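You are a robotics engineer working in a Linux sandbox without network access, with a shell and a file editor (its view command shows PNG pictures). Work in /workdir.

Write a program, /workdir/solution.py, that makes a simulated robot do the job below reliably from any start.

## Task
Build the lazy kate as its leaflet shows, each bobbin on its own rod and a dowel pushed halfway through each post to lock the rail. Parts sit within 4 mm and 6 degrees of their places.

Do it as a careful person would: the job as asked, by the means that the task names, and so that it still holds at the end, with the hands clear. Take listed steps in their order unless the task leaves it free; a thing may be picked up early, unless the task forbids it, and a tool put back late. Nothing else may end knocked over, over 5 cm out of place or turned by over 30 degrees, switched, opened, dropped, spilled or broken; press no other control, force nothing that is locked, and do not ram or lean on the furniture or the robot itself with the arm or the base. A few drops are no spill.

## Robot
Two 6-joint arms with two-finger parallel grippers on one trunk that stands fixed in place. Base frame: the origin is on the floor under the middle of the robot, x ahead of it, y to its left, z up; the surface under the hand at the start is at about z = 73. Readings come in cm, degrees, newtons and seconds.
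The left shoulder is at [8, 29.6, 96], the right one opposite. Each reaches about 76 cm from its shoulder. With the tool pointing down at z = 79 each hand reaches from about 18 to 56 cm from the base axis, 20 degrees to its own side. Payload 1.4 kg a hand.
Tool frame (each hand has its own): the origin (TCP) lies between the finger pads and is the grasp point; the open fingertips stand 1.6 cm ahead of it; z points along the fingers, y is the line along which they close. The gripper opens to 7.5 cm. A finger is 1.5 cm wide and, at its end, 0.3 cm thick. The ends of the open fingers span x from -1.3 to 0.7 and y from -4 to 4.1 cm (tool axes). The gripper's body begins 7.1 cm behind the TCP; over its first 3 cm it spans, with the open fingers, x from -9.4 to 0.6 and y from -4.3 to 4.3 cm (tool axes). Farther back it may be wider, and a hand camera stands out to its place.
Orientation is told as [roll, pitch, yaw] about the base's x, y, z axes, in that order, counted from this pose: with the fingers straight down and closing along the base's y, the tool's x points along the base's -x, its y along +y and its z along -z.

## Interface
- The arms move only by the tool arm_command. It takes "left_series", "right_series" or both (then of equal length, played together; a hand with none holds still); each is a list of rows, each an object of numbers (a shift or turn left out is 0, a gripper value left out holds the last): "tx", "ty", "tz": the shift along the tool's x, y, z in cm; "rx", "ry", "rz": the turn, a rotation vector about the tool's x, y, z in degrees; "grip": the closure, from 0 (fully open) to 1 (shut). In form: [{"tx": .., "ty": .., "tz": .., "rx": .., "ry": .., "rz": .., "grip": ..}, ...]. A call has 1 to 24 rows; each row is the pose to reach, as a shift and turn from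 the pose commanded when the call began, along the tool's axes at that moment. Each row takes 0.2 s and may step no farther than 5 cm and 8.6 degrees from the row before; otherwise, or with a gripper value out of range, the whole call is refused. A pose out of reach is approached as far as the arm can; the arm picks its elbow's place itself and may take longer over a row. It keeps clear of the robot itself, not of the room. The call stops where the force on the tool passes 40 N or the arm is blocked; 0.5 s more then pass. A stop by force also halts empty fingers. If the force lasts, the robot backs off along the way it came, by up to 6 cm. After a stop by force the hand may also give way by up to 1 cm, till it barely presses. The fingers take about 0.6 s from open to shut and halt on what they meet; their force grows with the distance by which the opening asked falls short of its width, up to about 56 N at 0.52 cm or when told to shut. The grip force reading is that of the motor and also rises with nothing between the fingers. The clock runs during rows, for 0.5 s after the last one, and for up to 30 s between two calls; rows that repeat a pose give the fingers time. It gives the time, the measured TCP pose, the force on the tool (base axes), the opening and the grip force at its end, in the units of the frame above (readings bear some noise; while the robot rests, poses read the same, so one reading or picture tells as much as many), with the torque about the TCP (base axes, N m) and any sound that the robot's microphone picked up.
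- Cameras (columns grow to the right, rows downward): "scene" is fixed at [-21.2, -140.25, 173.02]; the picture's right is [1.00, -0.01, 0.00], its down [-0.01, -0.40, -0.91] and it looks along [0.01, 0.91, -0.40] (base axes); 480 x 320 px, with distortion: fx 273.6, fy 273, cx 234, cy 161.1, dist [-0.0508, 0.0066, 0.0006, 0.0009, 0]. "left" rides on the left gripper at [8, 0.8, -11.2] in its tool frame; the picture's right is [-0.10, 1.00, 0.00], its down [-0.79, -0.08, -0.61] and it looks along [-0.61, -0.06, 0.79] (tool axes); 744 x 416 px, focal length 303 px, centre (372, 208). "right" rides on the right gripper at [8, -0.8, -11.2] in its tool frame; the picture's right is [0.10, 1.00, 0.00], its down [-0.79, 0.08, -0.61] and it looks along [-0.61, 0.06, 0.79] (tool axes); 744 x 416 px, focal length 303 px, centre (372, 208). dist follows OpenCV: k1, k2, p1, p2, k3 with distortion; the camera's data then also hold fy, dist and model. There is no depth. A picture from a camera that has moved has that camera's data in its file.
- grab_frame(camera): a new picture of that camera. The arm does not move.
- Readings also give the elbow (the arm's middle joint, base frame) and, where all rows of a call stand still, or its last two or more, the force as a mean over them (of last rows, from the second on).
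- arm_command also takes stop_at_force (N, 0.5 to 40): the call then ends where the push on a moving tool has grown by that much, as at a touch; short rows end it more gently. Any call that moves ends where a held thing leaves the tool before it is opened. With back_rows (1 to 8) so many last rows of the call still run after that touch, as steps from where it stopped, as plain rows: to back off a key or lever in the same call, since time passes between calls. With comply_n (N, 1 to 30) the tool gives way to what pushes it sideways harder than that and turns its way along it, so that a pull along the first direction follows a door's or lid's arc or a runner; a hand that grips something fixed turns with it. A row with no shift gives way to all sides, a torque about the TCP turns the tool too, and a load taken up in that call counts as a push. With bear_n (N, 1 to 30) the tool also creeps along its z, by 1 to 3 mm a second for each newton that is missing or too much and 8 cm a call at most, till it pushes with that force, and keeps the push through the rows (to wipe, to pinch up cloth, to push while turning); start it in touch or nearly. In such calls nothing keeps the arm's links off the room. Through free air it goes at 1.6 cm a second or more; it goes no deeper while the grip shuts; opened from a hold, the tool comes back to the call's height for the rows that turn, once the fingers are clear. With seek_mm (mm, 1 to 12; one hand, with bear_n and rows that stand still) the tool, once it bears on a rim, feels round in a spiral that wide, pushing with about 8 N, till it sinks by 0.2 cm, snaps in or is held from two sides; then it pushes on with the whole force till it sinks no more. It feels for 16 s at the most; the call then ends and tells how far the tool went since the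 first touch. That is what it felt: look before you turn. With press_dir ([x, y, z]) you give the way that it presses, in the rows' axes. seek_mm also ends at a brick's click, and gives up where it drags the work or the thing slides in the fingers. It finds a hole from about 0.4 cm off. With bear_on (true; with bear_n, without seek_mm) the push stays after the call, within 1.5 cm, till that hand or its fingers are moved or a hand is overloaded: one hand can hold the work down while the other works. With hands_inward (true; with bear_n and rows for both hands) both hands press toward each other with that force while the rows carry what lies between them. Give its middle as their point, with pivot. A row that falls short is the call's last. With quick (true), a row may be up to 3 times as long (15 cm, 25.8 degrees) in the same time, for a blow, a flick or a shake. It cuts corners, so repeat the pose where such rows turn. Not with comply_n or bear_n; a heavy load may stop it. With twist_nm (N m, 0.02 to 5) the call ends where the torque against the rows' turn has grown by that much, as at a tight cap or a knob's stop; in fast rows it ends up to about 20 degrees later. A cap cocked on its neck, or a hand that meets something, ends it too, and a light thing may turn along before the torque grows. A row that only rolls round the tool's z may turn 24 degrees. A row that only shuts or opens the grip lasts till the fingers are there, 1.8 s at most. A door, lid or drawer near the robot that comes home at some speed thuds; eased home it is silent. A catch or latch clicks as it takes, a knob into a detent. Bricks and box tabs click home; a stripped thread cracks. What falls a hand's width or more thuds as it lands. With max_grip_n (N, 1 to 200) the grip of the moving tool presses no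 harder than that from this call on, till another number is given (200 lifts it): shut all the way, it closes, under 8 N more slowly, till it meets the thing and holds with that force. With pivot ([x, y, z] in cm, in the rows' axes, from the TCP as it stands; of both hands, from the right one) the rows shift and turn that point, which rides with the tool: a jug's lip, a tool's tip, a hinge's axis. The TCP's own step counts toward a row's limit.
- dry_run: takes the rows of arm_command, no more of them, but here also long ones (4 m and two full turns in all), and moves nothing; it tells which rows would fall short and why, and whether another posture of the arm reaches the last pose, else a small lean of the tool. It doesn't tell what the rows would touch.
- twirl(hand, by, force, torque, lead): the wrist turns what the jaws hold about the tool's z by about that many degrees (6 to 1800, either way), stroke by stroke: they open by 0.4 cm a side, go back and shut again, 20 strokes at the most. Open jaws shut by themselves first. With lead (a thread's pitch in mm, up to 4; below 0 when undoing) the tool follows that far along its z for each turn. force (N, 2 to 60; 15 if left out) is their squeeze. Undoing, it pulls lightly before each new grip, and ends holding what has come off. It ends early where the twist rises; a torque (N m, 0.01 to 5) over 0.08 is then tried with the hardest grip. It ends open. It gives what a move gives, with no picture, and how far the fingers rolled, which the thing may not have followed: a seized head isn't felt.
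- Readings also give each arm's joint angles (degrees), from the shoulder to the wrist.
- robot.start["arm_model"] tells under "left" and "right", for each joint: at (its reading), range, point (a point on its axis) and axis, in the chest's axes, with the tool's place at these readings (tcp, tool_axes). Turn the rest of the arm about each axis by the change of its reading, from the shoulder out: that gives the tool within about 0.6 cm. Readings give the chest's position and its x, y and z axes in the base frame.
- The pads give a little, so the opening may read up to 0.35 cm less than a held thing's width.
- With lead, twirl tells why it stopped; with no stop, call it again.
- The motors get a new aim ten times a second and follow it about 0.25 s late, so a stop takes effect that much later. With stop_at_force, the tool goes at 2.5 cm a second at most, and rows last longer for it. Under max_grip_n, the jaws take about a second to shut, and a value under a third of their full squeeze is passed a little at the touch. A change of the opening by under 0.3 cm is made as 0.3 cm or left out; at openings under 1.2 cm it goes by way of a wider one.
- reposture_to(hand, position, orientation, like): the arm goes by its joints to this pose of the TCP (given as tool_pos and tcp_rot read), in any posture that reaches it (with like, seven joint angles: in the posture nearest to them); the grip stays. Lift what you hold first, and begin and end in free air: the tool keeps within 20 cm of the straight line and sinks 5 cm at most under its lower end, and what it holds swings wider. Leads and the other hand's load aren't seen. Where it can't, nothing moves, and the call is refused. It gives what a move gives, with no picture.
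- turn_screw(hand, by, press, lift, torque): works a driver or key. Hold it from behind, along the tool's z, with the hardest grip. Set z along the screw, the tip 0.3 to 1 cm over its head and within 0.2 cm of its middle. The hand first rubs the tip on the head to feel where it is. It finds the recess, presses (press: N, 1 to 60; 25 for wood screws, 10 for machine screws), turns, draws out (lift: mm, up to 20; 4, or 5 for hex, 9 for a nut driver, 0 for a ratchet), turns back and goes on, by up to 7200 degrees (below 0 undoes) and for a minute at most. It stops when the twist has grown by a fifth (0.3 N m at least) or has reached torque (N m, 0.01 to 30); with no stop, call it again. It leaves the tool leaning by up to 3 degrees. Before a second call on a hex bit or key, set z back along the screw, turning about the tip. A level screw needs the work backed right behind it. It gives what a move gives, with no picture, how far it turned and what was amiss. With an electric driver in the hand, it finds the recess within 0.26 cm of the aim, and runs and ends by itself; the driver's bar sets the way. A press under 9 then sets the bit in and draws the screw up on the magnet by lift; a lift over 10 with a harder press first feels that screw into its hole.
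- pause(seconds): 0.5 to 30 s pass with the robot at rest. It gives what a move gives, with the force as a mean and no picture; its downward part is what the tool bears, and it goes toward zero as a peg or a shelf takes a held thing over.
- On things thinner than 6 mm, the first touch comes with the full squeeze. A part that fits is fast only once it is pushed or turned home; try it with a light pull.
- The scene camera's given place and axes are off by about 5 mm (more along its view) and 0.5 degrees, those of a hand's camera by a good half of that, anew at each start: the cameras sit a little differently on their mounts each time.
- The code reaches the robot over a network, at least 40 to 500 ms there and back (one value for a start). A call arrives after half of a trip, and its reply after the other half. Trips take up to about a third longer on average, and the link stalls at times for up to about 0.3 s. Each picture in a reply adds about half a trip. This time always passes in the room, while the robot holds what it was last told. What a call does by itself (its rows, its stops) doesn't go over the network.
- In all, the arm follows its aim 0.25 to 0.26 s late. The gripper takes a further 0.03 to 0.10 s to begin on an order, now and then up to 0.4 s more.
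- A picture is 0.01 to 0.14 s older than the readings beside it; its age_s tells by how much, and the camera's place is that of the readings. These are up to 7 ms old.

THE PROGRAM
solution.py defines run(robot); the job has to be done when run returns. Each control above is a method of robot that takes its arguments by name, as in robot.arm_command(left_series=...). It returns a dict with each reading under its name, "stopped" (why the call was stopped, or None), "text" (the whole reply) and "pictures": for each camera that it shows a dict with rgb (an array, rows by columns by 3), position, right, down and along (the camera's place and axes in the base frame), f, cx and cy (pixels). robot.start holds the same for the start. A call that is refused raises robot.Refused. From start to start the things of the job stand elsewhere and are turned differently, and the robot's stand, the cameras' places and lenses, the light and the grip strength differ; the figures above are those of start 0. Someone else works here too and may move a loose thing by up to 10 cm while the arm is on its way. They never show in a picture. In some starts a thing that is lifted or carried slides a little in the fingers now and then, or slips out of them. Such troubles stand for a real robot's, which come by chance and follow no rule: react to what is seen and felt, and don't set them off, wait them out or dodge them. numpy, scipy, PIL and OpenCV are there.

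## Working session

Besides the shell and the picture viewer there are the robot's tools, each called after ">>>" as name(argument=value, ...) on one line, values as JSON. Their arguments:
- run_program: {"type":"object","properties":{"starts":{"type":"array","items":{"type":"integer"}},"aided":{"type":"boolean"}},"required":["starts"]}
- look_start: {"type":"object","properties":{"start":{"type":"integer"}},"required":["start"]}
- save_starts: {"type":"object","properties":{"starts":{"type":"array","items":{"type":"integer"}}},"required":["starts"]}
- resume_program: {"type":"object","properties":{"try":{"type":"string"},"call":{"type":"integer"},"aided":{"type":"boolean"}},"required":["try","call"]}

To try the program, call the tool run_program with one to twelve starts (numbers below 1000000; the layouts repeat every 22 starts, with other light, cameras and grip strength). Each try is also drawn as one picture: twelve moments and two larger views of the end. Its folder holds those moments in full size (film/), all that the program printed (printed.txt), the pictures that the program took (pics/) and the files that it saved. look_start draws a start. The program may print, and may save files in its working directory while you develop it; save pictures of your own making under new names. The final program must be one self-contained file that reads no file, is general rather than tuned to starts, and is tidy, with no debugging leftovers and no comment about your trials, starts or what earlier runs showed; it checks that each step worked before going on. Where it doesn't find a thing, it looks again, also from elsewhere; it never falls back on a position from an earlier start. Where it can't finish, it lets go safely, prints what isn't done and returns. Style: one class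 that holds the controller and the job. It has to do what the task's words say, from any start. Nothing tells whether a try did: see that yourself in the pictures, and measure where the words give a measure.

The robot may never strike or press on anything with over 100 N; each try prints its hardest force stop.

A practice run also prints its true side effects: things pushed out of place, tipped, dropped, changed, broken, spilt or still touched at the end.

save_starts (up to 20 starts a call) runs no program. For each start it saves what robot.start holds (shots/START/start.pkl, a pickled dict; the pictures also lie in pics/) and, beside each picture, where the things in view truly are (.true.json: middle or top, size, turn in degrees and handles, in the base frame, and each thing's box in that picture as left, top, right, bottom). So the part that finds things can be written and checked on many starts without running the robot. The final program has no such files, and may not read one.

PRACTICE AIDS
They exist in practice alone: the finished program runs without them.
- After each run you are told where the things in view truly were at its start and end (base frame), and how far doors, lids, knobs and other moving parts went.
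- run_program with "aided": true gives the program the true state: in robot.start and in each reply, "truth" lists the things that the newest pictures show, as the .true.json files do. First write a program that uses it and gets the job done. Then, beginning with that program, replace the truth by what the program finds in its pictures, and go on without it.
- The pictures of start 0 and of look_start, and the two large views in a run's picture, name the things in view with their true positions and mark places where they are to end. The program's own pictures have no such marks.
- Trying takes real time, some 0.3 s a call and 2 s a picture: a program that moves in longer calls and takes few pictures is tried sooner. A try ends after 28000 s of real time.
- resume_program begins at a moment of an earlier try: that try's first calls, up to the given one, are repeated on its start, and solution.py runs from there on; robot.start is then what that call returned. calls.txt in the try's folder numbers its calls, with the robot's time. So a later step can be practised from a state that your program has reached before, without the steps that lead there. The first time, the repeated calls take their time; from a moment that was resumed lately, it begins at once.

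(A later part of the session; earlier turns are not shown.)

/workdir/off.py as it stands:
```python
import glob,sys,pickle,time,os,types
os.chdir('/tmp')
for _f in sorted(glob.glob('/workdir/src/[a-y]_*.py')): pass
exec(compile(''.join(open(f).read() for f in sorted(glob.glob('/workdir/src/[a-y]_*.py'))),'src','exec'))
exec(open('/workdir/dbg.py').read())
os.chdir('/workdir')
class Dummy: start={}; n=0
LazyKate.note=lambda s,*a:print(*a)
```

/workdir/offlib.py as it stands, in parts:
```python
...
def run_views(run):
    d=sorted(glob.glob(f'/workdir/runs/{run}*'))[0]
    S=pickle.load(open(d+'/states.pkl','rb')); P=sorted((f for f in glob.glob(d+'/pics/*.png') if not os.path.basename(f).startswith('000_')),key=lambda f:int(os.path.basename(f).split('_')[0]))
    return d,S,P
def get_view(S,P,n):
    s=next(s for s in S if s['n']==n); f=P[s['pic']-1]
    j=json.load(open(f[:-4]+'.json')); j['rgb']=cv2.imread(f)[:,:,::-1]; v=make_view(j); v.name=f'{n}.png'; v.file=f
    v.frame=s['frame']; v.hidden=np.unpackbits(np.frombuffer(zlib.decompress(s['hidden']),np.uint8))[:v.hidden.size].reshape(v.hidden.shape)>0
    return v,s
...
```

>>> run_program(starts=[105,106,107,108,110,111,112,114,115,116])

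```text
start 105: the program ran to its end; ended at 1739 s after 1028 calls; force stops 1, the hardest at 40 N; side effects: none; picture: runs/037_start105/film.png
truly, at the start (base frame, cm): leather brake washer middle [31.5, 46.0, 74.9], turned -90.0 degrees; red plying bobbin middle [44.7, -26.0, 78.9], turned 45.0 degrees; steel bobbin rod middle [51.5, 38.5, 81.4], turned -90.0 degrees; leather brake washer middle [31.5, 38.5, 74.9], turned -90.0 degrees; yellow plying bobbin middle [52.9, -14.8, 78.9], turned 176.0 degrees; steel bobbin rod middle [51.5, 32.0, 81.4], turned -90.0 degrees; leather brake washer middle [31.5, 31.0, 74.9], turned -90.0 degrees; blue plying bobbin middle [61.3, -24.1, 78.9], turned -36.0 degrees; end post middle [41.5, 43.0, 82.3], turned -90.0 degrees; locking dowel middle [29.0, -16.0, 75.4], turned -90.0 degrees; end post middle [41.5, 34.0, 82.3], turned -90.0 degrees; locking dowel middle [29.0, -22.0, 75.4], turned -90.0 degrees; top rail middle [27.6, 4.2, 75.1], turned -111.0 degrees; wooden yarn guide middle [51.5, -29.0, 78.3], turned -90.0 degrees; black tension peg middle [33.0, -50.5, 74.1], turned -12.0 degrees; lazy kate base middle [41.5, 8.0, 75.1], turned -90.0 degrees
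truly, at the end (base frame, cm): steel bobbin rod middle [57.7, 19.0, 74.3], turned -10.0 degrees; red plying bobbin middle [44.7, -26.0, 78.9], turned 45.0 degrees; steel bobbin rod middle [42.7, 8.0, 81.9], turned -135.0 degrees; yellow plying bobbin middle [42.8, 8.1, 81.8], turned -31.0 degrees; steel bobbin rod middle [42.8, 1.0, 81.9], turned -133.0 degrees; blue plying bobbin middle [42.8, 1.0, 81.8], turned 7.0 degrees; end post middle [42.8, 20.8, 82.7], turned -90.0 degrees; locking dowel middle [42.7, -4.7, 89.1], turned -91.0 degrees; end post middle [42.8, -4.8, 82.7], turned -90.0 degrees; locking dowel middle [42.6, 20.9, 89.1], turned -89.0 degrees; top rail middle [42.7, 8.0, 88.1], turned -90.0 degrees; wooden yarn guide middle [37.8, 4.5, 78.9], turned 90.0 degrees; black tension peg middle [38.1, 18.0, 77.0], turned 34.0 degrees; lazy kate base middle [41.6, 8.0, 75.1], turned -90.0 degrees; blue work board middle [50.5, 8.0, 74.9], turned -90.0 degrees
The lazy kate is built.
calls 1028 real 1971 cpu 289

start 106: the program ran to its end; ended at 2179 s after 1066 calls; force stops 0; side effects: none; picture: runs/037_start106/film.png
truly, at the start (base frame, cm): steel bobbin rod middle [56.5, 40.0, 81.4], turned -90.0 degrees; leather brake washer middle [36.5, 41.0, 74.9], turned -90.0 degrees; red plying bobbin middle [64.5, -36.2, 78.9], turned -105.0 degrees; steel bobbin rod middle [56.5, 33.5, 81.4], turned -90.0 degrees; leather brake washer middle [36.5, 33.5, 74.9], turned -90.0 degrees; yellow plying bobbin middle [50.8, -23.3, 78.9], turned -7.0 degrees; steel bobbin rod middle [56.5, 27.0, 81.4], turned -90.0 degrees; leather brake washer middle [36.5, 26.0, 74.9], turned -90.0 degrees; blue plying bobbin middle [52.8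, -48.7, 75.7], turned 165.0 degrees; end post middle [46.5, 38.0, 82.3], turned -90.0 degrees; locking dowel middle [34.0, -21.0, 75.4], turned -90.0 degrees; end post middle [46.5, 29.0, 82.3], turned -90.0 degrees; locking dowel middle [34.0, -27.0, 75.4], turned -90.0 degrees; top rail middle [32.5, 3.0, 75.3], turned -90.0 degrees; wooden yarn guide middle [56.5, -34.0, 78.3], turned -90.0 degrees; black tension peg middle [35.9, -38.7, 76.2], turned -13.0 degrees
truly, at the end (base frame, cm): steel bobbin rod middle [47.7, 9.9, 81.9], turned -90.0 degrees; red plying bobbin middle [47.7, 9.9, 82.3], turned -45.0 degrees; steel bobbin rod middle [47.8, 3.0, 81.9], turned -77.0 degrees; leather brake washer middle [48.8, 12.3, 76.5], turned -117.0 degrees; yellow plying bobbin middle [47.8, 3.0, 81.3], turned -8.0 degrees; steel bobbin rod middle [47.8, -4.0, 81.9], turned -124.0 degrees; blue plying bobbin middle [47.9, -4.0, 81.8], turned 125.0 degrees; end post middle [47.8, 15.8, 82.7], turned -90.0 degrees; locking dowel middle [47.8, -9.8, 89.1], turned -90.0 degrees; end post middle [47.8, -9.8, 82.7], turned -90.0 degrees; locking dowel middle [47.9, 15.8, 89.1], turned -90.0 degrees; top rail middle [47.8, 3.0, 88.1], turned -90.0 degrees; wooden yarn guide middle [42.9, -0.5, 78.9], turned 90.0 degrees; black tension peg middle [43.1, 13.0, 77.0], turned -17.0 degrees; lazy kate base middle [46.6, 3.0, 75.1], turned -90.0 degrees
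The lazy kate is built.
calls 1066 real 2497 cpu 305

start 107: the program ran to its end; ended at 2202 s after 1145 calls; force stops 0; side effects: none; picture: runs/037_start107/film.png
truly, at the start (base frame, cm): steel bobbin rod middle [56.5, 35.0, 81.4], turned -90.0 degrees; leather brake washer middle [36.5, 36.0, 74.9], turned -90.0 degrees; red plying bobbin middle [47.0, -27.9, 78.9], turned -3.0 degrees; steel bobbin rod middle [56.5, 28.5, 81.4], turned -90.0 degrees; leather brake washer middle [36.5, 28.5, 74.9], turned -90.0 degrees; yellow plying bobbin middle [58.8, -6.5, 78.9], turned -45.0 degrees; steel bobbin rod middle [56.5, 22.0, 81.4], turned -90.0 degrees; leather brake washer middle [36.5, 21.0, 74.9], turned -90.0 degrees; blue plying bobbin middle [65.4, -36.6, 78.9], turned -36.0 degrees; end post middle [46.5, 33.0, 82.3], turned -90.0 degrees; locking dowel middle [34.0, -26.0, 75.4], turned -90.0 degrees; end post middle [46.5, 24.0, 82.3], turned -90.0 degrees; locking dowel middle [34.0, -32.0, 75.4], turned -90.0 degrees; top rail middle [32.5, -2.0, 75.3], turned -90.0 degrees; wooden yarn guide middle [56.5, -39.0, 78.3], turned -90.0 degrees; black tension peg middle [44.8, -38.4, 76.2], turned 88.0 degrees
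truly, at the end (base frame, cm): steel bobbin rod middle [47.8, 5.1, 81.9], turned 40.0 degrees; red plying bobbin middle [47.8, 5.0, 81.8], turned 63.0 degrees; steel bobbin rod middle [47.8, -1.9, 81.9], turned -123.0 degrees; yellow plying bobbin middle [47.8, -2.0, 81.8], turned 41.0 degrees; steel bobbin rod middle [47.8, -8.9, 81.9], turned -124.0 degrees; blue plying bobbin middle [47.8, -9.0, 81.8], turned 37.0 degrees; end post middle [47.8, 10.8, 82.7], turned -90.0 degrees; locking dowel middle [47.7, -14.8, 89.1], turned -90.0 degrees; end post middle [47.7, -14.7, 82.7], turned -90.0 degrees; locking dowel middle [47.6, 10.8, 89.1], turned -89.0 degrees; top rail middle [47.8, -1.9, 88.1], turned -90.0 degrees; wooden yarn guide middle [31.6, -2.1, 74.6], turned 60.0 degrees; black tension peg middle [43.1, 8.1, 77.0], turned 117.0 degrees
The lazy kate is built.
calls 1145 real 2935 cpu 324

start 108: the program ran to its end; ended at 1805 s after 1002 calls; force stops 0; side effects: none; picture: runs/037_start108/film.png
truly, at the start (base frame, cm): steel bobbin rod middle [56.5, 45.0, 81.4], turned -90.0 degrees; leather brake washer middle [36.5, 46.0, 74.9], turned -90.0 degrees; red plying bobbin middle [35.3, -11.2, 78.9], turned -93.0 degrees; steel bobbin rod middle [56.5, 38.5, 81.4], turned -90.0 degrees; leather brake washer middle [36.5, 38.5, 74.9], turned -90.0 degrees; yellow plying bobbin middle [64.1, -25.8, 78.9], turned 23.0 degrees; steel bobbin rod middle [56.5, 32.0, 81.4], turned -90.0 degrees; leather brake washer middle [36.5, 31.0, 74.9], turned -90.0 degrees; blue plying bobbin middle [46.8, -14.6, 78.9], turned -68.0 degrees; end post middle [46.5, 43.0, 82.3], turned -90.0 degrees; locking dowel middle [34.0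, -16.0, 75.4], turned -90.0 degrees; end post middle [46.5, 34.0, 82.3], turned -90.0 degrees; locking dowel middle [34.0, -22.0, 75.4], turned -90.0 degrees; top rail middle [36.9, 8.5, 74.5], turned 93.0 degrees; wooden yarn guide middle [56.5, -29.0, 78.3], turned -90.0 degrees; black tension peg middle [53.3, -21.2, 76.2], turned -97.0 degrees
truly, at the end (base frame, cm): steel bobbin rod middle [47.7, 15.0, 81.9], turned -35.0 degrees; red plying bobbin middle [47.7, 15.0, 81.8], turned -102.0 degrees; steel bobbin rod middle [47.7, 8.0, 81.9], turned -136.0 degrees; yellow plying bobbin middle [47.8, 8.0, 81.8], turned 40.0 degrees; steel bobbin rod middle [47.8, 1.0, 81.9], turned -123.0 degrees; blue plying bobbin middle [47.8, 1.0, 81.8], turned -137.0 degrees; end post middle [47.7, 20.8, 82.7], turned -90.0 degrees; locking dowel middle [47.9, -4.8, 89.1], turned -89.0 degrees; end post middle [47.8, -4.8, 82.7], turned -90.0 degrees; locking dowel middle [47.8, 20.7, 89.1], turned -90.0 degrees; top rail middle [47.7, 8.0, 88.1], turned 90.0 degrees; wooden yarn guide middle [42.9, 4.5, 78.9], turned -90.0 degrees; black tension peg middle [43.0, 17.9, 77.0], turned -25.0 degrees; lazy kate base middle [46.5, 8.0, 75.1], turned -90.0 degrees
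The lazy kate is built.
calls 1002 real 2369 cpu 293

start 110: the program ran to its end; ended at 2934 s after 1491 calls; force stops 0; side effects: none; picture: runs/037_start110/film.png
truly, at the start (base frame, cm): steel bobbin rod middle [56.5, 45.0, 81.4], turned -90.0 degrees; leather brake washer middle [36.5, 46.0, 74.9], turned -90.0 degrees; red plying bobbin middle [66.3, -20.8, 78.9], turned -77.0 degrees; steel bobbin rod middle [56.5, 38.5, 81.4], turned -90.0 degrees; leather brake washer middle [36.5, 38.5, 74.9], turned -90.0 degrees; yellow plying bobbin middle [59.4, -11.7, 78.9], turned 57.0 degrees; steel bobbin rod middle [56.5, 32.0, 81.4], turned -90.0 degrees; leather brake washer middle [36.5, 31.0, 74.9], turned -90.0 degrees; blue plying bobbin middle [50.0, -17.8, 78.9], turned 162.0 degrees; end post middle [46.5, 43.0, 82.3], turned -90.0 degrees; locking dowel middle [34.0, -16.0, 75.4], turned -90.0 degrees; end post middle [46.5, 34.0, 82.3], turned -90.0 degrees; locking dowel middle [34.0, -22.0, 75.4], turned -90.0 degrees; top rail middle [32.5, 8.0, 75.3], turned -90.0 degrees; wooden yarn guide middle [56.5, -29.0, 78.3], turned -90.0 degrees; black tension peg middle [44.3, -31.5, 76.2], turned 7.0 degrees
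truly, at the end (base frame, cm): steel bobbin rod middle [47.8, 14.9, 81.9], turned -103.0 degrees; red plying bobbin middle [47.8, 15.0, 81.8], turned -27.0 degrees; steel bobbin rod middle [51.6, 29.7, 74.3], turned 72.0 degrees; yellow plying bobbin middle [59.5, -11.8, 78.9], turned 57.0 degrees; steel bobbin rod middle [47.8, 0.9, 81.9], turned -120.0 degrees; blue plying bobbin middle [47.8, 0.9, 81.8], turned 162.0 degrees; end post middle [47.8, 20.7, 82.7], turned -90.0 degrees; locking dowel middle [47.8, -4.9, 89.1], turned -89.0 degrees; end post middle [47.8, -4.9, 82.7], turned -90.0 degrees; locking dowel middle [47.8, 20.7, 89.1], turned -89.0 degrees; top rail middle [47.7, 7.9, 88.1], turned -90.0 degrees; wooden yarn guide middle [31.6, 8.1, 74.6], turned 150.0 degrees; black tension peg middle [43.1, 17.9, 77.0], turned 25.0 degrees; lazy kate base middle [46.5, 7.9, 75.1], turned -90.0 degrees
The lazy kate is built.
calls 1491 real 3531 cpu 493

start 111: the program ran to its end; ended at 1257 s after 755 calls; force stops 0; side effects: none; picture: runs/037_start111/film.png
truly, at the start (base frame, cm): steel bobbin rod middle [56.5, 40.0, 81.4], turned -90.0 degrees; leather brake washer middle [36.5, 41.0, 74.9], turned -90.0 degrees; red plying bobbin middle [29.1, -38.8, 78.9], turned 120.0 degrees; steel bobbin rod middle [56.5, 33.5, 81.4], turned -90.0 degrees; leather brake washer middle [36.5, 33.5, 74.9], turned -90.0 degrees; yellow plying bobbin middle [64.8, -25.1, 78.9], turned 23.0 degrees; steel bobbin rod middle [56.5, 27.0, 81.4], turned -90.0 degrees; leather brake washer middle [36.5, 26.0, 74.9], turned -90.0 degrees; blue plying bobbin middle [58.6, -8.7, 78.9], turned -38.0 degrees; end post middle [46.5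, 38.0, 82.3], turned -90.0 degrees; locking dowel middle [34.0, -21.0, 75.4], turned -90.0 degrees; end post middle [46.5, 29.0, 82.3], turned -90.0 degrees; locking dowel middle [34.0, -27.0, 75.4], turned -90.0 degrees; top rail middle [35.2, 6.0, 74.9], turned -101.0 degrees; wooden yarn guide middle [56.5, -34.0, 78.3], turned -90.0 degrees; black tension peg middle [60.1, -37.8, 76.2], turned -129.0 degrees
truly, at the end (base frame, cm): steel bobbin rod middle [47.8, 10.0, 81.9], turned -105.0 degrees; red plying bobbin middle [47.7, 10.0, 81.8], turned 128.0 degrees; steel bobbin rod middle [47.8, 3.0, 81.9], turned 84.0 degrees; yellow plying bobbin middle [47.8, 3.0, 81.8], turned 22.0 degrees; steel bobbin rod middle [47.8, -4.0, 81.9], turned -146.0 degrees; blue plying bobbin middle [47.8, -4.0, 81.8], turned -3.0 degrees; end post middle [47.8, 15.8, 82.7], turned -90.0 degrees; locking dowel middle [47.8, -9.8, 89.1], turned -94.0 degrees; end post middle [47.8, -9.8, 82.7], turned -91.0 degrees; locking dowel middle [47.8, 15.9, 89.1], turned -90.0 degrees; top rail middle [47.8, 3.0, 88.1], turned -90.0 degrees; wooden yarn guide middle [42.9, -0.5, 78.9], turned 89.0 degrees; black tension peg middle [43.1, 13.0, 77.0], turned -157.0 degrees; lazy kate base middle [46.6, 3.0, 75.1], turned -90.0 degrees
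The lazy kate is built.
calls 755 real 1621 cpu 205

start 112: the program ran to its end; ended at 1674 s after 866 calls; force stops 0; side effects: kate rail was dropped, not set down; kate rod was dropped, not set down; kate post was dropped, not set down; kate bobbin blue was dropped, not set down; picture: runs/037_start112/film.png
truly, at the start (base frame, cm): leather brake washer middle [31.5, 36.0, 74.9], turned -90.0 degrees; red plying bobbin middle [44.7, -40.2, 78.9], turned -109.0 degrees; steel bobbin rod middle [51.5, 28.5, 81.4], turned -90.0 degrees; leather brake washer middle [31.5, 28.5, 74.9], turned -90.0 degrees; yellow plying bobbin middle [34.4, -53.9, 75.7], turned 171.0 degrees; steel bobbin rod middle [51.5, 22.0, 81.4], turned -90.0 degrees; leather brake washer middle [31.5, 21.0, 74.9], turned -90.0 degrees; blue plying bobbin middle [53.3, -11.5, 78.9], turned -48.0 degrees; end post middle [41.5, 33.0, 82.3], turned -90.0 degrees; locking dowel middle [29.0, -26.0, 75.4], turned -90.0 degrees; end post middle [41.5, 24.0, 82.3], turned -90.0 degrees; locking dowel middle [29.0, -32.0, 75.4], turned -90.0 degrees; top rail middle [27.3, 2.7, 75.1], turned 105.0 degrees; wooden yarn guide middle [51.5, -39.0, 78.3], turned -90.0 degrees; lazy kate base middle [41.5, -2.0, 75.1], turned -90.0 degrees; blue work board middle [50.5, -2.0, 74.9], turned -90.0 degrees
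truly, at the end (base frame, cm): steel bobbin rod middle [42.8, 5.1, 81.9], turned 146.0 degrees; red plying bobbin middle [42.8, 5.1, 81.8], turned -28.0 degrees; steel bobbin rod middle [42.7, -2.0, 81.9], turned -137.0 degrees; yellow plying bobbin middle [42.7, -2.0, 81.8], turned -147.0 degrees; steel bobbin rod middle [42.7, -8.9, 81.9], turned -122.0 degrees; leather brake washer middle [42.7, -8.9, 76.5], turned -81.0 degrees; blue plying bobbin middle [54.4, -11.1, 76.6], turned 100.0 degrees; end post middle [42.7, 10.8, 82.7], turned -90.0 degrees; locking dowel middle [42.9, -14.7, 89.1], turned -90.0 degrees; end post middle [42.7, -14.7, 82.7], turned 90.0 degrees; locking dowel middle [42.7, 10.8, 89.1], turned -89.0 degrees; top rail middle [42.7, -2.0, 88.1], turned 90.0 degrees; wooden yarn guide middle [37.8, -5.4, 78.9], turned -90.0 degrees; black tension peg middle [38.1, 8.1, 77.0], turned 161.0 degrees; lazy kate base middle [41.6, -2.0, 75.1], turned -90.0 degrees
The lazy kate is built.
calls 866 real 1911 cpu 258

start 114: the program ran to its end; ended at 1171 s after 742 calls; force stops 0; side effects: none; picture: runs/037_start114/film.png
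truly, at the start (base frame, cm): steel bobbin rod middle [51.5, 45.0, 81.4], turned -90.0 degrees; leather brake washer middle [31.5, 46.0, 74.9], turned -90.0 degrees; red plying bobbin middle [60.0, -24.0, 78.9], turned 136.0 degrees; steel bobbin rod middle [51.5, 38.5, 81.4], turned -90.0 degrees; leather brake washer middle [31.5, 38.5, 74.9], turned -90.0 degrees; yellow plying bobbin middle [41.1, -32.2, 78.9], turned 87.0 degrees; steel bobbin rod middle [51.5, 32.0, 81.4], turned -90.0 degrees; leather brake washer middle [31.5, 31.0, 74.9], turned -90.0 degrees; blue plying bobbin middle [49.3, -16.2, 78.9], turned 136.0 degrees; end post middle [41.5, 43.0, 82.3], turned -90.0 degrees; locking dowel middle [29.0, -16.0, 75.4], turned -90.0 degrees; end post middle [41.5, 34.0, 82.3], turned -90.0 degrees; locking dowel middle [29.0, -22.0, 75.4], turned -90.0 degrees; top rail middle [23.2, 8.7, 74.5], turned 93.0 degrees; wooden yarn guide middle [51.5, -29.0, 78.3], turned -90.0 degrees; black tension peg middle [59.1, -33.8, 76.2], turned -47.0 degrees
truly, at the end (base frame, cm): steel bobbin rod middle [42.8, 14.9, 81.9], turned -92.0 degrees; red plying bobbin middle [42.8, 14.9, 81.8], turned -171.0 degrees; steel bobbin rod middle [42.8, 8.0, 81.9], turned 112.0 degrees; yellow plying bobbin middle [42.8, 8.0, 81.8], turned -96.0 degrees; steel bobbin rod middle [42.8, 1.0, 81.9], turned -124.0 degrees; blue plying bobbin middle [42.8, 1.0, 81.8], turned -160.0 degrees; end post middle [42.8, 20.7, 82.7], turned -90.0 degrees; locking dowel middle [42.8, -4.8, 89.1], turned -90.0 degrees; end post middle [42.8, -4.8, 82.7], turned -90.0 degrees; locking dowel middle [42.8, 20.7, 89.1], turned -90.0 degrees; top rail middle [42.8, 8.0, 88.1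], turned 90.0 degrees; wooden yarn guide middle [37.8, 4.5, 78.9], turned 90.0 degrees; black tension peg middle [38.1, 18.0, 77.0], turned -14.0 degrees; lazy kate base middle [41.6, 8.0, 75.1], turned -90.0 degrees; blue work board middle [50.5, 8.0, 74.9], turned -90.0 degrees
The lazy kate is built.
calls 742 real 1568 cpu 202

start 115: the program ran to its end; ended at 1668 s after 860 calls; force stops 0; side effects: none; picture: runs/037_start115/film.png
truly, at the start (base frame, cm): steel bobbin rod middle [56.5, 35.0, 81.4], turned -90.0 degrees; leather brake washer middle [36.5, 36.0, 74.9], turned -90.0 degrees; red plying bobbin middle [48.6, -53.1, 75.7], turned 174.0 degrees; steel bobbin rod middle [56.5, 28.5, 81.4], turned -90.0 degrees; leather brake washer middle [36.5, 28.5, 74.9], turned -90.0 degrees; yellow plying bobbin middle [62.6, -40.5, 78.9], turned 1.0 degrees; steel bobbin rod middle [56.5, 22.0, 81.4], turned -90.0 degrees; leather brake washer middle [36.5, 21.0, 74.9], turned -90.0 degrees; blue plying bobbin middle [59.0, -12.7, 78.9], turned -14.0 degrees; end post middle [46.5, 33.0, 82.3], turned -90.0 degrees; locking dowel middle [34.0, -26.0, 75.4], turned -90.0 degrees; end post middle [46.5, 24.0, 82.3], turned -90.0 degrees; locking dowel middle [34.0, -32.0, 75.4], turned -90.0 degrees; top rail middle [29.9, -6.4, 74.9], turned -100.0 degrees; wooden yarn guide middle [56.5, -39.0, 78.3], turned -90.0 degrees; black tension peg middle [66.1, -32.3, 76.2], turned -3.0 degrees
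truly, at the end (base frame, cm): steel bobbin rod middle [47.8, 5.0, 81.9], turned 107.0 degrees; red plying bobbin middle [47.8, 5.1, 81.8], turned 161.0 degrees; steel bobbin rod middle [47.7, -2.0, 81.9], turned -121.0 degrees; yellow plying bobbin middle [47.7, -1.9, 81.8], turned 42.0 degrees; steel bobbin rod middle [47.7, -8.9, 81.9], turned -124.0 degrees; leather brake washer middle [47.8, -9.0, 76.5], turned -135.0 degrees; blue plying bobbin middle [58.5, -14.8, 76.6], turned 69.0 degrees; end post middle [47.8, 10.8, 82.7], turned -90.0 degrees; locking dowel middle [47.7, -14.7, 89.1], turned -90.0 degrees; end post middle [47.7, -14.8, 82.7], turned -90.0 degrees; locking dowel middle [47.6, 10.8, 89.1], turned -90.0 degrees; top rail middle [47.8, -2.0, 88.1], turned -90.0 degrees; wooden yarn guide middle [42.8, -5.5, 78.9], turned -91.0 degrees; black tension peg middle [43.0, 8.0, 77.0], turned 13.0 degrees
The lazy kate is built.
calls 860 real 2012 cpu 268

start 116: the program ran to its end; ended at 2950 s after 1341 calls; force stops 0; side effects: none; picture: runs/037_start116/film.png
truly, at the start (base frame, cm): steel bobbin rod middle [51.5, 35.0, 81.4], turned -90.0 degrees; leather brake washer middle [31.5, 36.0, 74.9], turned -90.0 degrees; red plying bobbin middle [37.7, -39.7, 78.9], turned -58.0 degrees; leather brake washer middle [31.5, 28.5, 74.9], turned -90.0 degrees; yellow plying bobbin middle [27.6, -43.0, 78.9], turned 131.0 degrees; steel bobbin rod middle [51.5, 22.0, 81.4], turned -90.0 degrees; leather brake washer middle [31.5, 21.0, 74.9], turned -90.0 degrees; blue plying bobbin middle [53.8, -19.9, 78.9], turned -46.0 degrees; end post middle [41.5, 33.0, 82.3], turned -90.0 degrees; locking dowel middle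 [29.0, -26.0, 75.4], turned -90.0 degrees; end post middle [41.5, 24.0, 82.3], turned -90.0 degrees; locking dowel middle [29.0, -32.0, 75.4], turned -90.0 degrees; top rail middle [27.5, -2.0, 75.3], turned -90.0 degrees; wooden yarn guide middle [51.5, -39.0, 78.3], turned -90.0 degrees; black tension peg middle [57.5, -33.2, 76.2], turned 5.0 degrees; drop spindle middle [-10.3, 77.4, 108.4], turned -90.0 degrees
truly, at the end (base frame, cm): steel bobbin rod middle [42.8, 5.0, 81.9], turned -90.0 degrees; red plying bobbin middle [42.7, 5.0, 81.8], turned 35.0 degrees; steel bobbin rod middle [42.5, -2.2, 81.9], turned -146.0 degrees; yellow plying bobbin middle [42.4, -2.4, 85.1], turned -22.0 degrees; steel bobbin rod middle [42.8, -9.0, 81.9], turned -169.0 degrees; blue plying bobbin middle [42.8, -9.0, 81.8], turned 4.0 degrees; end post middle [42.8, 10.8, 82.7], turned -90.0 degrees; locking dowel middle [42.8, -14.8, 89.1], turned -90.0 degrees; end post middle [42.8, -14.8, 82.7], turned -90.0 degrees; locking dowel middle [42.8, 10.8, 89.1], turned -90.0 degrees; top rail middle [26.5, 27.9, 74.5], turned 90.0 degrees; wooden yarn guide middle [37.9, -5.4, 78.9], turned 90.0 degrees; black tension peg middle [38.0, 8.0, 77.0], turned 37.0 degrees; lazy kate base middle [41.6, -2.0, 75.1], turned -90.0 degrees
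The lazy kate is built.
calls 1341 real 3402 cpu 436
```

```bash
cd /workdir; for s in 105 106 107 108 110 111 112 114 115 116; do echo "== $s"; grep -h "TROUBLE\|GRIP FAILED\|AUDIT\|DROP\|GIVE UP" runs/037_start$s/notes.txt | grep -v "dowel does not sit\|slipped" | cut -c1-100 | sed 's/TROUBLE //' | tr '\n' ';'; echo; done
```

```text
== 105
[160] DROP 4 rod [ 1.62  6.29 26.07];[211] the rod was not found;[262] GRIP FAILED 0.0 0.8;[270] GRIP FAILED 0.0 0.8;[278] GRIP FAILED 0.0 0.8;[286] GRIP FAILED 0.0 0.8;[295] GRIP FAILED 0.0 0.8;[303] GRIP FAILED 0.0 0.8;[311] GRIP FAILED 0.0 0.8;[319] GRIP FAILED 0.0 0.8;[328] GRIP FAILED 0.0 0.8;[336] GRIP FAILED 0.0 0.8;[338] the rod could not be picked up;[344] GRIP FAILED 0.0 0.8;[352] GRIP FAILED 0.0 0.8;[361] GRIP FAILED 0.0 0.8;[369] GRIP FAILED 0.0 0.8;[377] GRIP FAILED 0.0 0.8;[385] GRIP FAILED 0.0 0.8;[393] GRIP FAILED 0.0 0.8;[401] GRIP FAILED 0.0 0.8;[409] GRIP FAILED 0.0 0.8;[425] the rod could not be picked up;[474] the rod was not found;[529] no hand can get at the rod;[529] GIVE UP 4 rod ;[579] DROP 6 washer [-2.95 24.57 12.62];[620] GIVE UP 7 washer ;[633] DROP 8 yellow bobbin [  8.9  -14.1   17.84];[712] GIVE UP 10 red bobbin ;[944] DROP 15 guide [  7.17 -26.47  17.77];
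== 106
[139] DROP 3 rod [ 5.54 15.1  25.6 ];[269] DROP 6 washer [ 1.1  10.77 21.09];[283] no hand can get at the washer;[291] no hand can get at the washer;[311] no hand can get at the washer;[353] the washer was not found;[391] the washer was not found;[391] GIVE UP 6 washer ;[461] the yellow bobbin does not sit right;[477] the yellow bobbin does not sit right;[493] the yellow bobbin does not sit right;[508] the yellow bobbin does not sit right;[524] the yellow bobbin does not sit right;[540] the yellow bobbin does not sit right;[540] GIVE UP 8 yellow bobbin ;[612] DROP 10 red bobbin [ 17.9  -35.9   21.59];[657] the red bobbin does not sit right;[674] the red bobbin does not sit right;[690] the red bobbin does not sit right;[706] the red bobbin does not sit right;[721] the red bobbin does not sit right;[721] GIVE UP 10 red bobbin ;[979] DROP 15 guide [-8.48 -4.61 21.  ];
== 107
[163] DROP 4 rod [ 1.6  16.21 28.09];[215] DROP 5 washer [-0.61 -0.58 21.57];[351] DROP 8 yellow bobbin [ 7.16 -2.6  24.41];[484] DROP 11 rail [-7.75  1.38 18.  ];[496] no hand can get at the rail;[511] GRIP FAILED 0.0 3.0;[722] DROP 15 guide [-4.39 -3.99 21.03];[815] the guide does not go in;[882] the guide does not go in;[956] the guide does not go in;[1054] the guide does not go in;[1123] the guide does not go in;[1123] GIVE UP 15 guide ;
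== 108
[160] DROP 4 rod [10.23 24.54 18.25];[164] the left arm did not arrive: None;[221] the rod hangs on its way in;[304] the rod could not be picked up;[365] DROP 5 washer [ 0.57  8.54 20.57];[524] DROP 9 blue bobbin [ -0.75 -14.39  28.01];[906] DROP 15 guide [ -0.33 -14.54  26.  ];
== 110
[130] DROP 3 rod [ 5.15 12.48 24.33];[192] no hand can get at the rod;[270] no hand can get at the rod;[410] GRIP FAILED 0.0 0.8;[491] no hand can get at the rod;[597] no hand can get at the rod;[616] no hand can get at the rod;[616] GIVE UP 3 rod ;[661] DROP 5 washer [-3.96 17.29 14.05];[708] the washer was not found;[768] GIVE UP 6 washer ;[801] GIVE UP 8 yellow bobbin ;[817] DROP 9 blue bobbin [  2.97 -17.03  26.36];[1125] DROP 15 guide [ -2.04 -11.78  26.67];[1225] the guide does not go in;[1283] the guide does not go in;[1338] the guide does not go in;[1396] the guide does not go in;[1468] the guide does not go in;[1468] GIVE UP 15 guide ;
== 111
[123] DROP 3 rod [ 4.57  7.79 21.13];[247] DROP 6 washer [-1.34 18.13 21.23];[375] DROP 9 blue bobbin [ 10.48 -12.33  14.22];[680] DROP 15 guide [-8.61 -4.8  21.05];
== 112
[32] DROP 0 post [ 4.8  14.52 21.76];[188] DROP 4 rod [-3.12 11.39 29.22];[367] DROP 7 washer [-2.31  8.98 27.23];[461] DROP 9 blue bobbin [ 4.03 -8.03 23.34];[471] no hand can get at the blue bobbin;[479] no hand can get at the blue bobbin;[486] no hand can get at the blue bobbin;[495] no hand can get at the blue bobbin;[503] no hand can get at the blue bobbin;[503] GIVE UP 9 blue bobbin ;[552] DROP 11 rail [-7.16  3.27 21.99];[792] DROP 15 guide [ 11.02 -37.12  18.07];
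== 114
[137] DROP 3 rod [10.1  27.16 14.18];[256] DROP 6 washer [ 1.65  6.67 19.66];[346] DROP 8 yellow bobbin [  5.2  -27.28  21.6 ];[656] DROP 15 guide [  5.49 -22.46  21.  ];
== 115
[38] DROP 0 post [ 2.35 22.78 13.98];[99] the post does not sit right;[291] DROP 4 rod [ 2.38 19.14 28.42];[418] DROP 7 washer [ 0.58 24.07 17.26];[506] DROP 9 blue bobbin [ 4.89 -9.94 26.75];[516] no hand can get at the blue bobbin;[523] no hand can get at the blue bobbin;[529] no hand can get at the blue bobbin;[533] no hand can get at the blue bobbin;[537] no hand can get at the blue bobbin;[537] GIVE UP 9 blue bobbin ;[795] DROP 15 guide [ 10.25 -36.87  21.04];
== 116
[31] DROP 0 post [ 5.19  6.36 25.39];[167] DROP 2 rod [ 5.53  3.3  22.32];[316] DROP 6 washer [ 1.75  4.8  19.88];[358] the washer was not found;[402] the washer was not found;[444] the washer was not found;[484] the washer was not found;[524] the washer was not found;[524] GIVE UP 6 washer ;[574] DROP 8 yellow bobbin [ 2.93 -9.3  25.78];[626] the yellow bobbin does not sit right;[659] the yellow bobbin does not sit right;[693] the yellow bobbin does not sit right;[721] the yellow bobbin does not sit right;[748] the yellow bobbin does not sit right;[748] GIVE UP 8 yellow bobbin ;[750] AUDIT rod;[881] the rail hangs on its way in;[901] the rail hangs on its way in;[924] the rail hangs on its way in;[961] the rail hangs on its way in;[1009] the rail hangs on its way in;[1051] the rail hangs on its way in;[1051] GIVE UP 11 rail ;[1060] AUDIT post;[1241] DROP 15 guide [  0.91 -12.45  23.94];
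```

```bash
cd /workdir && awk -F'[][]' '$2>=722 && $2<=830' runs/037_start107/notes.txt | grep -v "anchor\|route\| sight \|detect" | cut -c1-170 | grep -v "^\[[0-9]*\] t=.* n=[0-9]*  tool" | head -120
```

```text
[722] DROP 15 guide [-4.39 -3.99 21.03]
[723] t=1340.2 right n=1 {'max_grip_n': 200} tool=[-4.22 -4.07 21.41] F=[2.1, 2.0, 0.2] gap=2.88 
[725] t=1342.7 right n=1 {'max_grip_n': 200} tool=[-4.12 -4.05 21.54] F=[-0.7, -1.3, -0.8] gap=0.0 
[726] TROUBLE the guide slipped in the right hand
[726] AGAIN guide 
[730] pin guide False 41 -15 [(0.76, 33), (0.87, 46)] [-9.52 -2.98  0.9 ] [ 0.99 -0.09  0.08]
[730] PLAN guide right 10.3 grip [ 1.13 -0.    3.09] toolz [ 0.41 -0.04 -0.91] drop None stop [[  0.87  -0.5    0.  ]
[733] t=1367.2 right n=1 {'max_grip_n': 200} tool=[-13.59  -2.51   6.81] F=[-1.8, -2.6, 0.1] gap=3.58 
[737] t=1372.0 right n=6 {'stop_at_force': 15} tool=[-10.66  -2.77   2.04] F=[-2.4, -2.4, 2.0] gap=3.58 
[737] miss [ 0.14 -0.09  0.04]
[738] t=1373.1 right n=1 {'max_grip_n': 200} tool=[-10.55  -2.72   2.03] F=[-1.0, -0.9, 0.4] gap=1.7 
[740] held own guide False 0.44 41 [ 0.09  0.02  0.08 -0.05  0.19  1.35]
[742] held own guide False 0.42 43 [ 0.04 -0.04 -0.    0.55  0.9  -0.25]
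[743] t=1383.6 right n=12 {'stop_at_force': 8} tool=[-15.51 -17.4    2.06] F=[-0.4, 0.0, 1.5] gap=1.7 
[744] t=1385.3 right n=1 {'max_grip_n': 200} tool=[-15.48 -17.4    2.02] F=[0.1, -0.5, 1.4] gap=2.5 
[746] PLAN guide right 6.2 grip [ 1.04 -0.    4.1 ] toolz [-0.43  0.26 -0.86] drop 0.0 stop None
[748] t=1393.2 right n=1 {'max_grip_n': 200} tool=[-11.95 -19.54   6.55] F=[-3.3, 0.7, 0.9] gap=3.58 
[752] t=1398.3 right n=6 {'stop_at_force': 15} tool=[-14.83 -17.78   1.63] F=[0.7, -0.5, 2.4] gap=3.58 
[752] miss [0.07 0.01 0.05]
[753] t=1399.5 right n=1 {'max_grip_n': 200} tool=[-14.82 -17.74   1.63] F=[0.2, -0.6, 1.7] gap=1.7 
[755] held own guide True 0.56 45 [ 0.06 -0.05 -0.07 -0.31 -0.67 -1.42]
[755] PLAN guide right 4.3 grip [1.07 0.01 4.11] toolz [-0.43  0.25 -0.87] drop 0.0 stop None
[759] held own guide True 0.67 24 [ 0.01  0.03  0.08 -0.17  2.07 -0.03]
[759] held witness guide True 0.6 25 [ 0.26  0.03  0.04 -0.15 -0.63  0.01]
[759] OFF height=5.04 aside=0.16 angle=0.25 rise=0.00  | host  doubt [-0.01  0.01  0.  ]
[760] t=1415.8 right n=9 {'stop_at_force': 15} tool=[-4.85 -3.43  8.45] F=[-2.6, -2.9, 1.6] gap=1.7 
[762] held own guide True 0.86 28 [-0.06 -0.01 -0.   -0.99 -0.66 -0.  ]
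[762] held witness guide False 0.39 23 [-0.08 -0.01 -0.02  0.21 -1.19  0.  ]
[762] OFF height=3.41 aside=0.10 angle=0.63 rise=0.00  | host  doubt [-0.01  0.01  0.  ]
[763] t=1420.2 right n=9 {'stop_at_force': 15} tool=[-4.76 -3.58  7.1 ] F=[-0.8, 0.1, 1.5] gap=1.7 
[765] SLID [ 0.17 -0.08 -0.24  0.05  2.07 -0.11] 0 14
[765] held own guide True 0.73 41 [ 0.01 -0.01  0.02 -0.35  3.45 -0.47]
[765] held witness guide True 0.65 20 [-0.02 -0.01  0.01 -0.    0.07 -0.05]
[765] OFF height=2.06 aside=0.14 angle=2.99 rise=0.00  | host  doubt [-0.01  0.01  0.  ]
[765] ERR [-0.12  0.09  0.  ]
[766] t=1424.9 right n=9 {'stop_at_force': 15} tool=[-4.76 -3.44  6.81] F=[-0.5, -0.9, 2.1] gap=1.7 
[768] held own guide True 0.76 33 [-0.    0.   -0.01 -0.41  1.02 -0.01]
[768] held witness guide True 0.86 21 [-0.   -0.01  0.02  0.01  0.01 -0.02]
[768] OFF height=1.82 aside=0.07 angle=0.37 rise=0.00  | host  doubt [-0.01  0.01  0.  ]
[768] ERR [-0.    0.07  0.  ]
[769] t=1430.1 right n=14 {'stop_at_force': 12} tool=[-4.35 -3.56  6.54] F=[-0.2, 1.1, -1.8] gap=1.7 STOP stopped in row 14 (right hand): the force on the tool changed by
[771] held own guide True 0.81 32 [-0.16  0.07 -0.05 -0.74 -0.01 -0.05]
[771] held witness guide True 0.86 22 [ 0.03 -0.01  0.02  0.05 -1.46 -0.  ]
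[771] OFF height=1.49 aside=0.19 angle=1.80 rise=0.00  | host  doubt [-0.01  0.01  0.  ]
[772] t=1433.8 right n=6 {'bear_n': 9} tool=[-4.24 -3.5   6.3 ] F=[-9.2, -2.8, 10.6] gap=1.7 
[774] held own guide True 0.77 26 [-0.19  0.04  0.01 -0.86  0.16 -0.06]
[774] held witness guide True 0.75 20 [ 0.02 -0.    0.03 -0.12  1.09 -0.05]
[774] OFF height=1.47 aside=0.29 angle=2.91 rise=0.00  | host  doubt [-0.01  0.02  0.  ]
[775] t=1453.3 right n=6 {'bear_n': 9, 'seek_mm': 4} tool=[-4.63 -3.6   6.11] F=[6.3, 1.1, 2.3] gap=1.7 the right tool went since the first touch: [-0.14, -0.31, -0.2]
[777] held own guide True 0.59 22 [ 0.05 -0.02 -0.15 -0.67  0.66 -0.12]
[777] held witness guide True 0.52 21 [ 0.06  0.    0.03 -0.12  1.29  0.08]
[777] OFF height=1.31 aside=0.30 angle=9.76 rise=0.00  | host  doubt [-0.01  0.02  0.  ]
[778] t=1458.1 right n=11 {'stop_at_force': 20} tool=[-6.19 -3.91  7.2 ] F=[-0.5, -0.2, -2.2] gap=1.7 
[781] held own guide True 0.71 41 [-0.11  0.05  0.14  0.04  0.46 -0.1 ]
[781] held witness guide True 0.59 22 [ 0.08  0.02  0.02 -0.47  1.84 -0.09]
[781] OFF height=2.12 aside=1.66 angle=8.76 rise=0.00  | host  doubt [-0.01  0.01  0.  ]
[782] t=1465.3 right n=10 {'stop_at_force': 15} tool=[-4.52 -3.46  8.41] F=[0.4, 0.7, 0.9] gap=1.7 
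[784] held own guide True 0.52 23 [ 0.03  0.03  0.03 -0.72 -0.1  -0.  ]
[784] held witness guide True 0.76 21 [ 0.04  0.    0.01  0.22 -1.28  0.01]
[784] OFF height=3.44 aside=0.10 angle=0.59 rise=0.00  | host  doubt [-0.01  0.01  0.  ]
[785] t=1469.6 right n=9 {'stop_at_force': 15} tool=[-4.65 -3.43  6.98] F=[-0.5, -0.7, 2.7] gap=1.7 
[787] held own guide True 0.62 29 [ 0.03 -0.03  0.02 -0.23 -0.15  0.01]
[787] held witness guide True 0.71 17 [-0.01 -0.01  0.03  0.05 -0.21 -0.  ]
[787] OFF height=2.07 aside=0.01 angle=0.44 rise=0.00  | host  doubt [-0.01  0.02  0.  ]
[787] ERR [-0.   -0.01  0.  ]
[788] t=1476.9 right n=24 {'stop_at_force': 12} tool=[-4.39 -3.51  6.32] F=[-4.5, -3.4, 5.7] gap=1.7 
[789] t=1479.8 right n=17 {'stop_at_force': 12} tool=[-4.36 -3.56  6.36] F=[-0.4, -0.4, 1.1] gap=1.7 STOP stopped in row 10 (right hand): the force on the tool changed by
[791] SLID [-0.01  0.01 -0.02 -0.23 -0.14  0.99] 6 10
[791] held own guide False 0.48 33 [-0.23 -0.01 -0.08 -0.73 -0.47 -0.05]
[791] held witness guide True 0.84 19 [ 0.04 -0.01  0.03 -0.17 -1.96 -0.14]
[791] OFF height=1.51 aside=0.24 angle=3.89 rise=0.00  | host  doubt [-0.01  0.01  0.  ]
[792] t=1483.8 right n=6 {'bear_n': 9} tool=[-4.26 -3.52  6.19] F=[-8.5, -2.4, 11.6] gap=1.7 
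[794] held own guide True 0.62 26 [-0.04  0.01  0.06 -0.49 -0.12 -0.06]
[794] held witness guide True 0.79 19 [-0.03  0.   -0.01 -0.24  0.83 -0.02]
[794] OFF height=1.49 aside=0.31 angle=4.53 rise=0.00  | host  doubt [-0.01  0.02  0.  ]
[795] t=1488.3 right n=10 {'stop_at_force': 20} tool=[-4.83 -3.39  9.02] F=[-0.2, 0.6, -2.5] gap=1.7 
[798] held own guide False 0.46 24 [-0.04  0.04 -0.11 -1.33  0.53 -0.06]
[798] held witness guide None 0.75 12 [ 0.02 -0.01  0.1  -0.55 -0.5  -0.01]
[798] OFF height=4.23 aside=0.23 angle=1.42 rise=0.00  | host  doubt [-0.01  0.01  0.  ]
[799] t=1494.8 right n=9 {'stop_at_force': 15} tool=[-4.65 -3.53  8.25] F=[-1.1, 0.7, 1.2] gap=1.7 
[801] held own guide True 0.81 27 [-0.09 -0.   -0.18 -1.12 -0.3   0.02]
[801] held witness guide None 0.82 11 [-0.03 -0.02  0.02 -0.34  1.42 -0.  ]
[801] OFF height=3.28 aside=0.10 angle=1.32 rise=0.00  | host  doubt [-0.01  0.01  0.  ]
[802] t=1499.1 right n=9 {'stop_at_force': 15} tool=[-4.57 -3.44  6.87] F=[-1.5, -1.8, 2.0] gap=1.7 
[804] held own guide True 0.78 32 [-0.01  0.   -0.01 -0.03  0.38 -0.  ]
[804] held witness guide None 0.93 14 [ 0.02 -0.01  0.03 -0.19  0.44 -0.  ]
[804] OFF height=1.90 aside=0.00 angle=0.40 rise=0.00  | host  doubt [-0.01  0.01  0.  ]
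[804] ERR [ 0. -0.  0.]
[805] t=1506.3 right n=24 {'stop_at_force': 12} tool=[-4.27 -3.45  6.38] F=[0.8, -1.8, 2.5] gap=1.7 
[806] t=1507.7 right n=17 {'stop_at_force': 12} tool=[-4.11 -3.6   6.4 ] F=[-0.9, -0.9, -0.6] gap=1.7 STOP stopped in row 3 (right hand): the force on the tool changed by
[808] held own guide True 0.58 31 [-0.16  0.03 -0.04  0.43  0.27  0.02]
[808] held witness guide None 0.83 12 [ 0.07  0.    0.03 -0.25 -0.05 -0.02]
[808] OFF height=1.45 aside=0.36 angle=2.52 rise=0.00  | host  doubt [-0.01  0.01  0.  ]
[809] t=1511.3 right n=6 {'bear_n': 9} tool=[-4.02 -3.54  6.2 ] F=[-6.7, -0.3, 10.4] gap=1.7 
[811] held own guide False 0.52 27 [-0.14  0.03  0.03  0.04 -0.18 -0.02]
[811] held witness guide None 0.93 14 [-0.01 -0.01  0.05 -0.75  1.75 -0.06]
[811] OFF height=1.40 aside=0.52 angle=2.89 rise=0.00  | host  doubt [-0.01  0.01  0.  ]
[812] t=1529.9 right n=6 {'bear_n': 9, 'seek_mm': 4} tool=[-4.37 -3.6   5.93] F=[-4.4, -3.6, 14.9] gap=1.7 the right tool went since the first touch: [-0.15, -0.21, -0.21
[814] SLID [-0.25 -0.12  0.05 -0.52  9.94  1.31] -4 2
[814] held own guide True 0.61 23 [-0.28  0.   -0.13 -0.27  1.49 -0.43]
[814] held witness guide True 0.88 17 [ 0.01 -0.03  0.08  0.01  3.42  0.51]
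[814] OFF height=1.29 aside=0.53 angle=8.01 rise=0.00  | host  doubt [-0.01  0.01  0.  ]
[815] t=1534.8 right n=11 {'stop_at_force': 20} tool=[-5.82 -3.56  6.82] F=[1.5, 0.8, -2.4] gap=1.7 
[815] TROUBLE the guide does not go in
[815] AGAIN guide 
[815] PLAN guide right 10.4 grip [ 0.8  -0.1   3.78] toolz [ 0.92  0.04 -0.39] drop None stop [[ -0.    -1.     0.  ]
[818] held own guide False 0.4 45 [ 0.09 -0.07  0.14 -2.22  0.05 -0.03]
[819] t=1548.5 right n=12 {'stop_at_force': 8} tool=[  5.29 -23.54   1.68] F=[-3.6, 0.7, 2.9] gap=1.7 
[820] t=1550.0 right n=1 {'max_grip_n': 200} tool=[  5.28 -23.51   1.71] F=[-1.7, 0.1, 1.6] gap=2.5 
[822] PLAN guide right 6.3 grip [ 1.04 -0.    4.1 ] toolz [ 0.    0.49 -0.87] drop 0.0 stop None
[824] t=1556.2 right n=1 {'max_grip_n': 200} tool=[  5.23 -26.82   6.58] F=[2.4, -1.3, -0.3] gap=3.62 
[828] t=1561.1 right n=6 {'stop_at_force': 15} tool=[  5.4  -23.86   1.57] F=[-0.7, -0.8, 2.3] gap=3.62 
[828] miss [ 0.04 -0.11 -0.03]
[829] t=1562.2 right n=1 {'max_grip_n': 200} tool=[  5.12 -23.72   1.49] F=[2.1, -1.6, 1.7] gap=1.7 
```

```bash
cd /workdir && cat ov.py | head -30; grep -n "detect guide\|pin guide" runs/037_start107/notes.txt | head -30 | cut -c1-160; python ov.py 037_start107 728 730 755 762
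```

```text
# ov.py RUN n[:x0,y0,x1,y1] ... -> v/m.png: pictures with the estimate drawn (state just after that picture's own anchor; parts from the next state)
exec(open('/workdir/offlib.py').read())
run=sys.argv[1]; d,S,P=run_views(run); k=load_ck(d); ims=[]
for spec in sys.argv[2:]:
    n=int(spec.split(':')[0]); v,s=get_view(S,P,n); set_state(k,s); im=cv2.imread(v.file); sc=1; x0=y0=0
    if ':' in spec:
        x0,y0,x1,y1=map(int,spec.split(':')[1].split(',')); sc=744/(x1-x0); im=cv2.resize(im[y0:y1,x0:x1],None,fx=sc,fy=sc,interpolation=cv2.INTER_CUBIC); im=cv2.copyMakeBorder(im[:416,:744],0,max(0,416-im.shape[0]),0,max(0,744-im.shape[1]),0)
    for b in [k.board,k.base]+[p for p in k.parts if p.found]:
        for so in b.solids:
            c=carry(b.frame,corners_of(so)); px,dep=project(v,c)
            if (dep<1).any(): continue
            h=cv2.convexHull((((px-(x0,y0)+.5)*sc-.5)*8).astype(np.int32)); cv2.polylines(im,[h],True,(0,255,0) if (b is k.board or b is k.base) else (255,0,255),1,cv2.LINE_AA,3)
    cv2.putText(im,f'{n} {s["side"]}',(5,18),0,0.6,(0,255,255),2); ims.append(im)
while len(ims)%2: ims.append(ims[0]*0)
cv2.imwrite('/workdir/v/m.png',np.vstack([np.hstack(ims[i:i+2]) for i in range(0,len(ims),2)]))
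1678:[728] detect guide  0.0 0 -0.0 False True [ 10.   -37.     4.42] [0. 0. 0.]
1679:[728] detect guide  0.76 34 5.2 True True [-9.35 -2.42  0.66] [0.15 0.23 3.6 ]
1680:[728] detect guide  0.76 34 5.2 True True [-9.34 -2.39  0.65] [0.17 0.21 3.51]
1681:[728] detect guide  0.58 33 -1.5 True False [-8.2  -3.    0.82] [-0.3   0.39 -0.63]
1682:[728] detect guide tilted 0.75 36 -1.6 True True [-9.69 -3.28  1.04] [-1.58  1.06  6.22]
1683:[728] detect guide tilted 0.72 36 -2.6 True True [-9.69 -3.26  1.03] [-1.54  0.7   5.32]
1684:[728] detect guide tilted 0.46 37 -12.4 True True [-9.25 -5.37  1.81] [-13.32   4.17  -1.45]
1688:[730] pin guide False 41 -15 [(0.76, 33), (0.87, 46)] [-9.52 -2.98  0.9 ] [ 0.99 -0.09  0.08]
```

View /workdir/v/m.png

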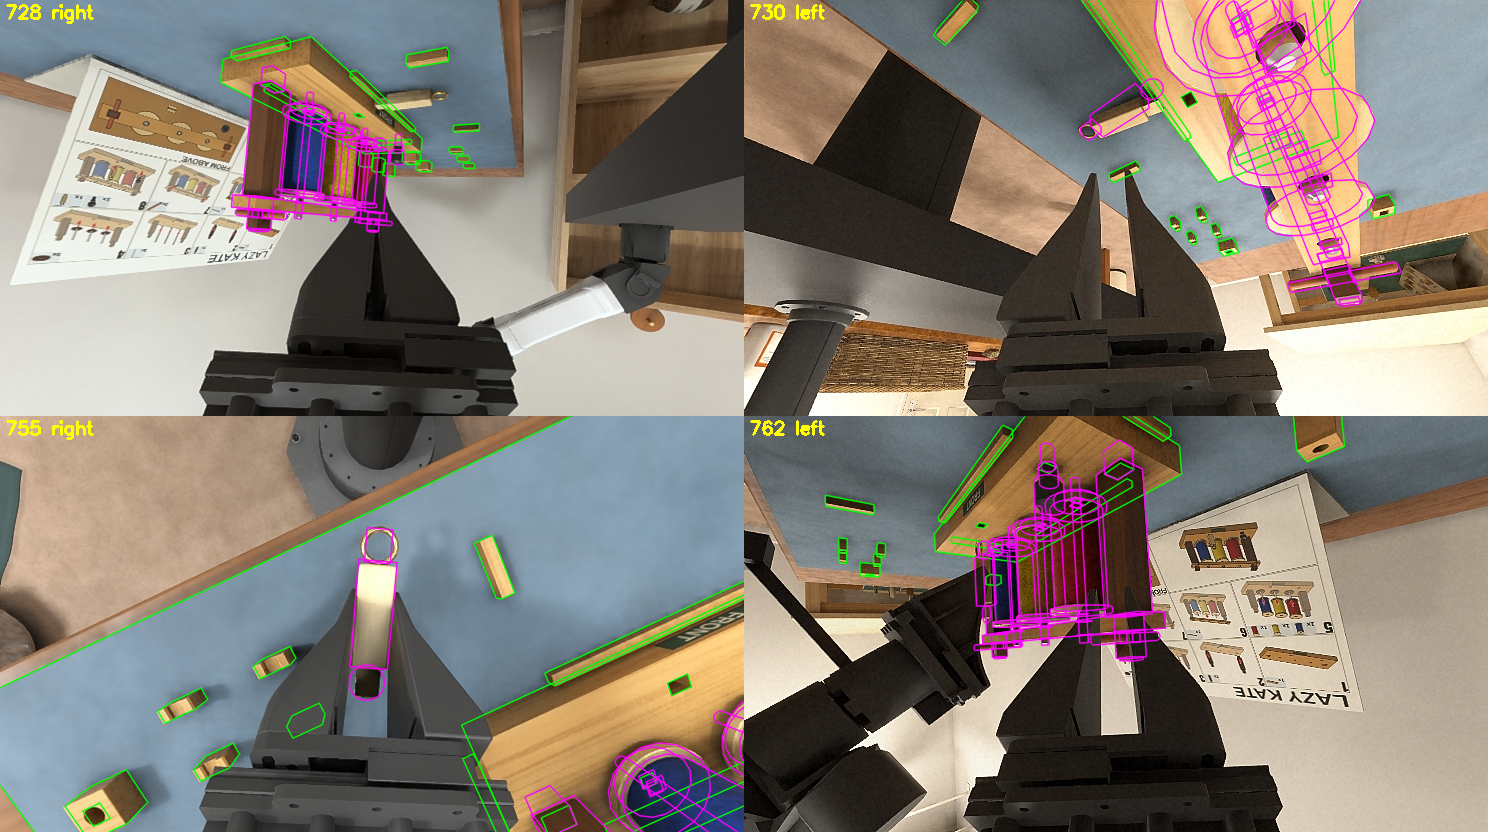

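```bash
cd /workdir && python - <<'E'
import cv2,glob,numpy as np
def g(n,b):
    f=glob.glob(f'runs/037_start107/pics/{n:03d}_*.png')
    exec(open('/workdir/offlib.py').read(),globals()) if 'run_views' not in globals() else None
    d,S,P=run_views('037_start107'); v,s=get_view(S,P,n); im=cv2.imread(v.file); x0,y0,x1,y1=b
    return cv2.resize(im[y0:y1,x0:x1],(600,600),interpolation=cv2.INTER_CUBIC)
cv2.imwrite('v/m.png',np.hstack([g(728,(360,50,460,150)),g(730,(320,60,440,180)),g(755,(280,100,480,300))]))
E
```

```text
(no output)
```

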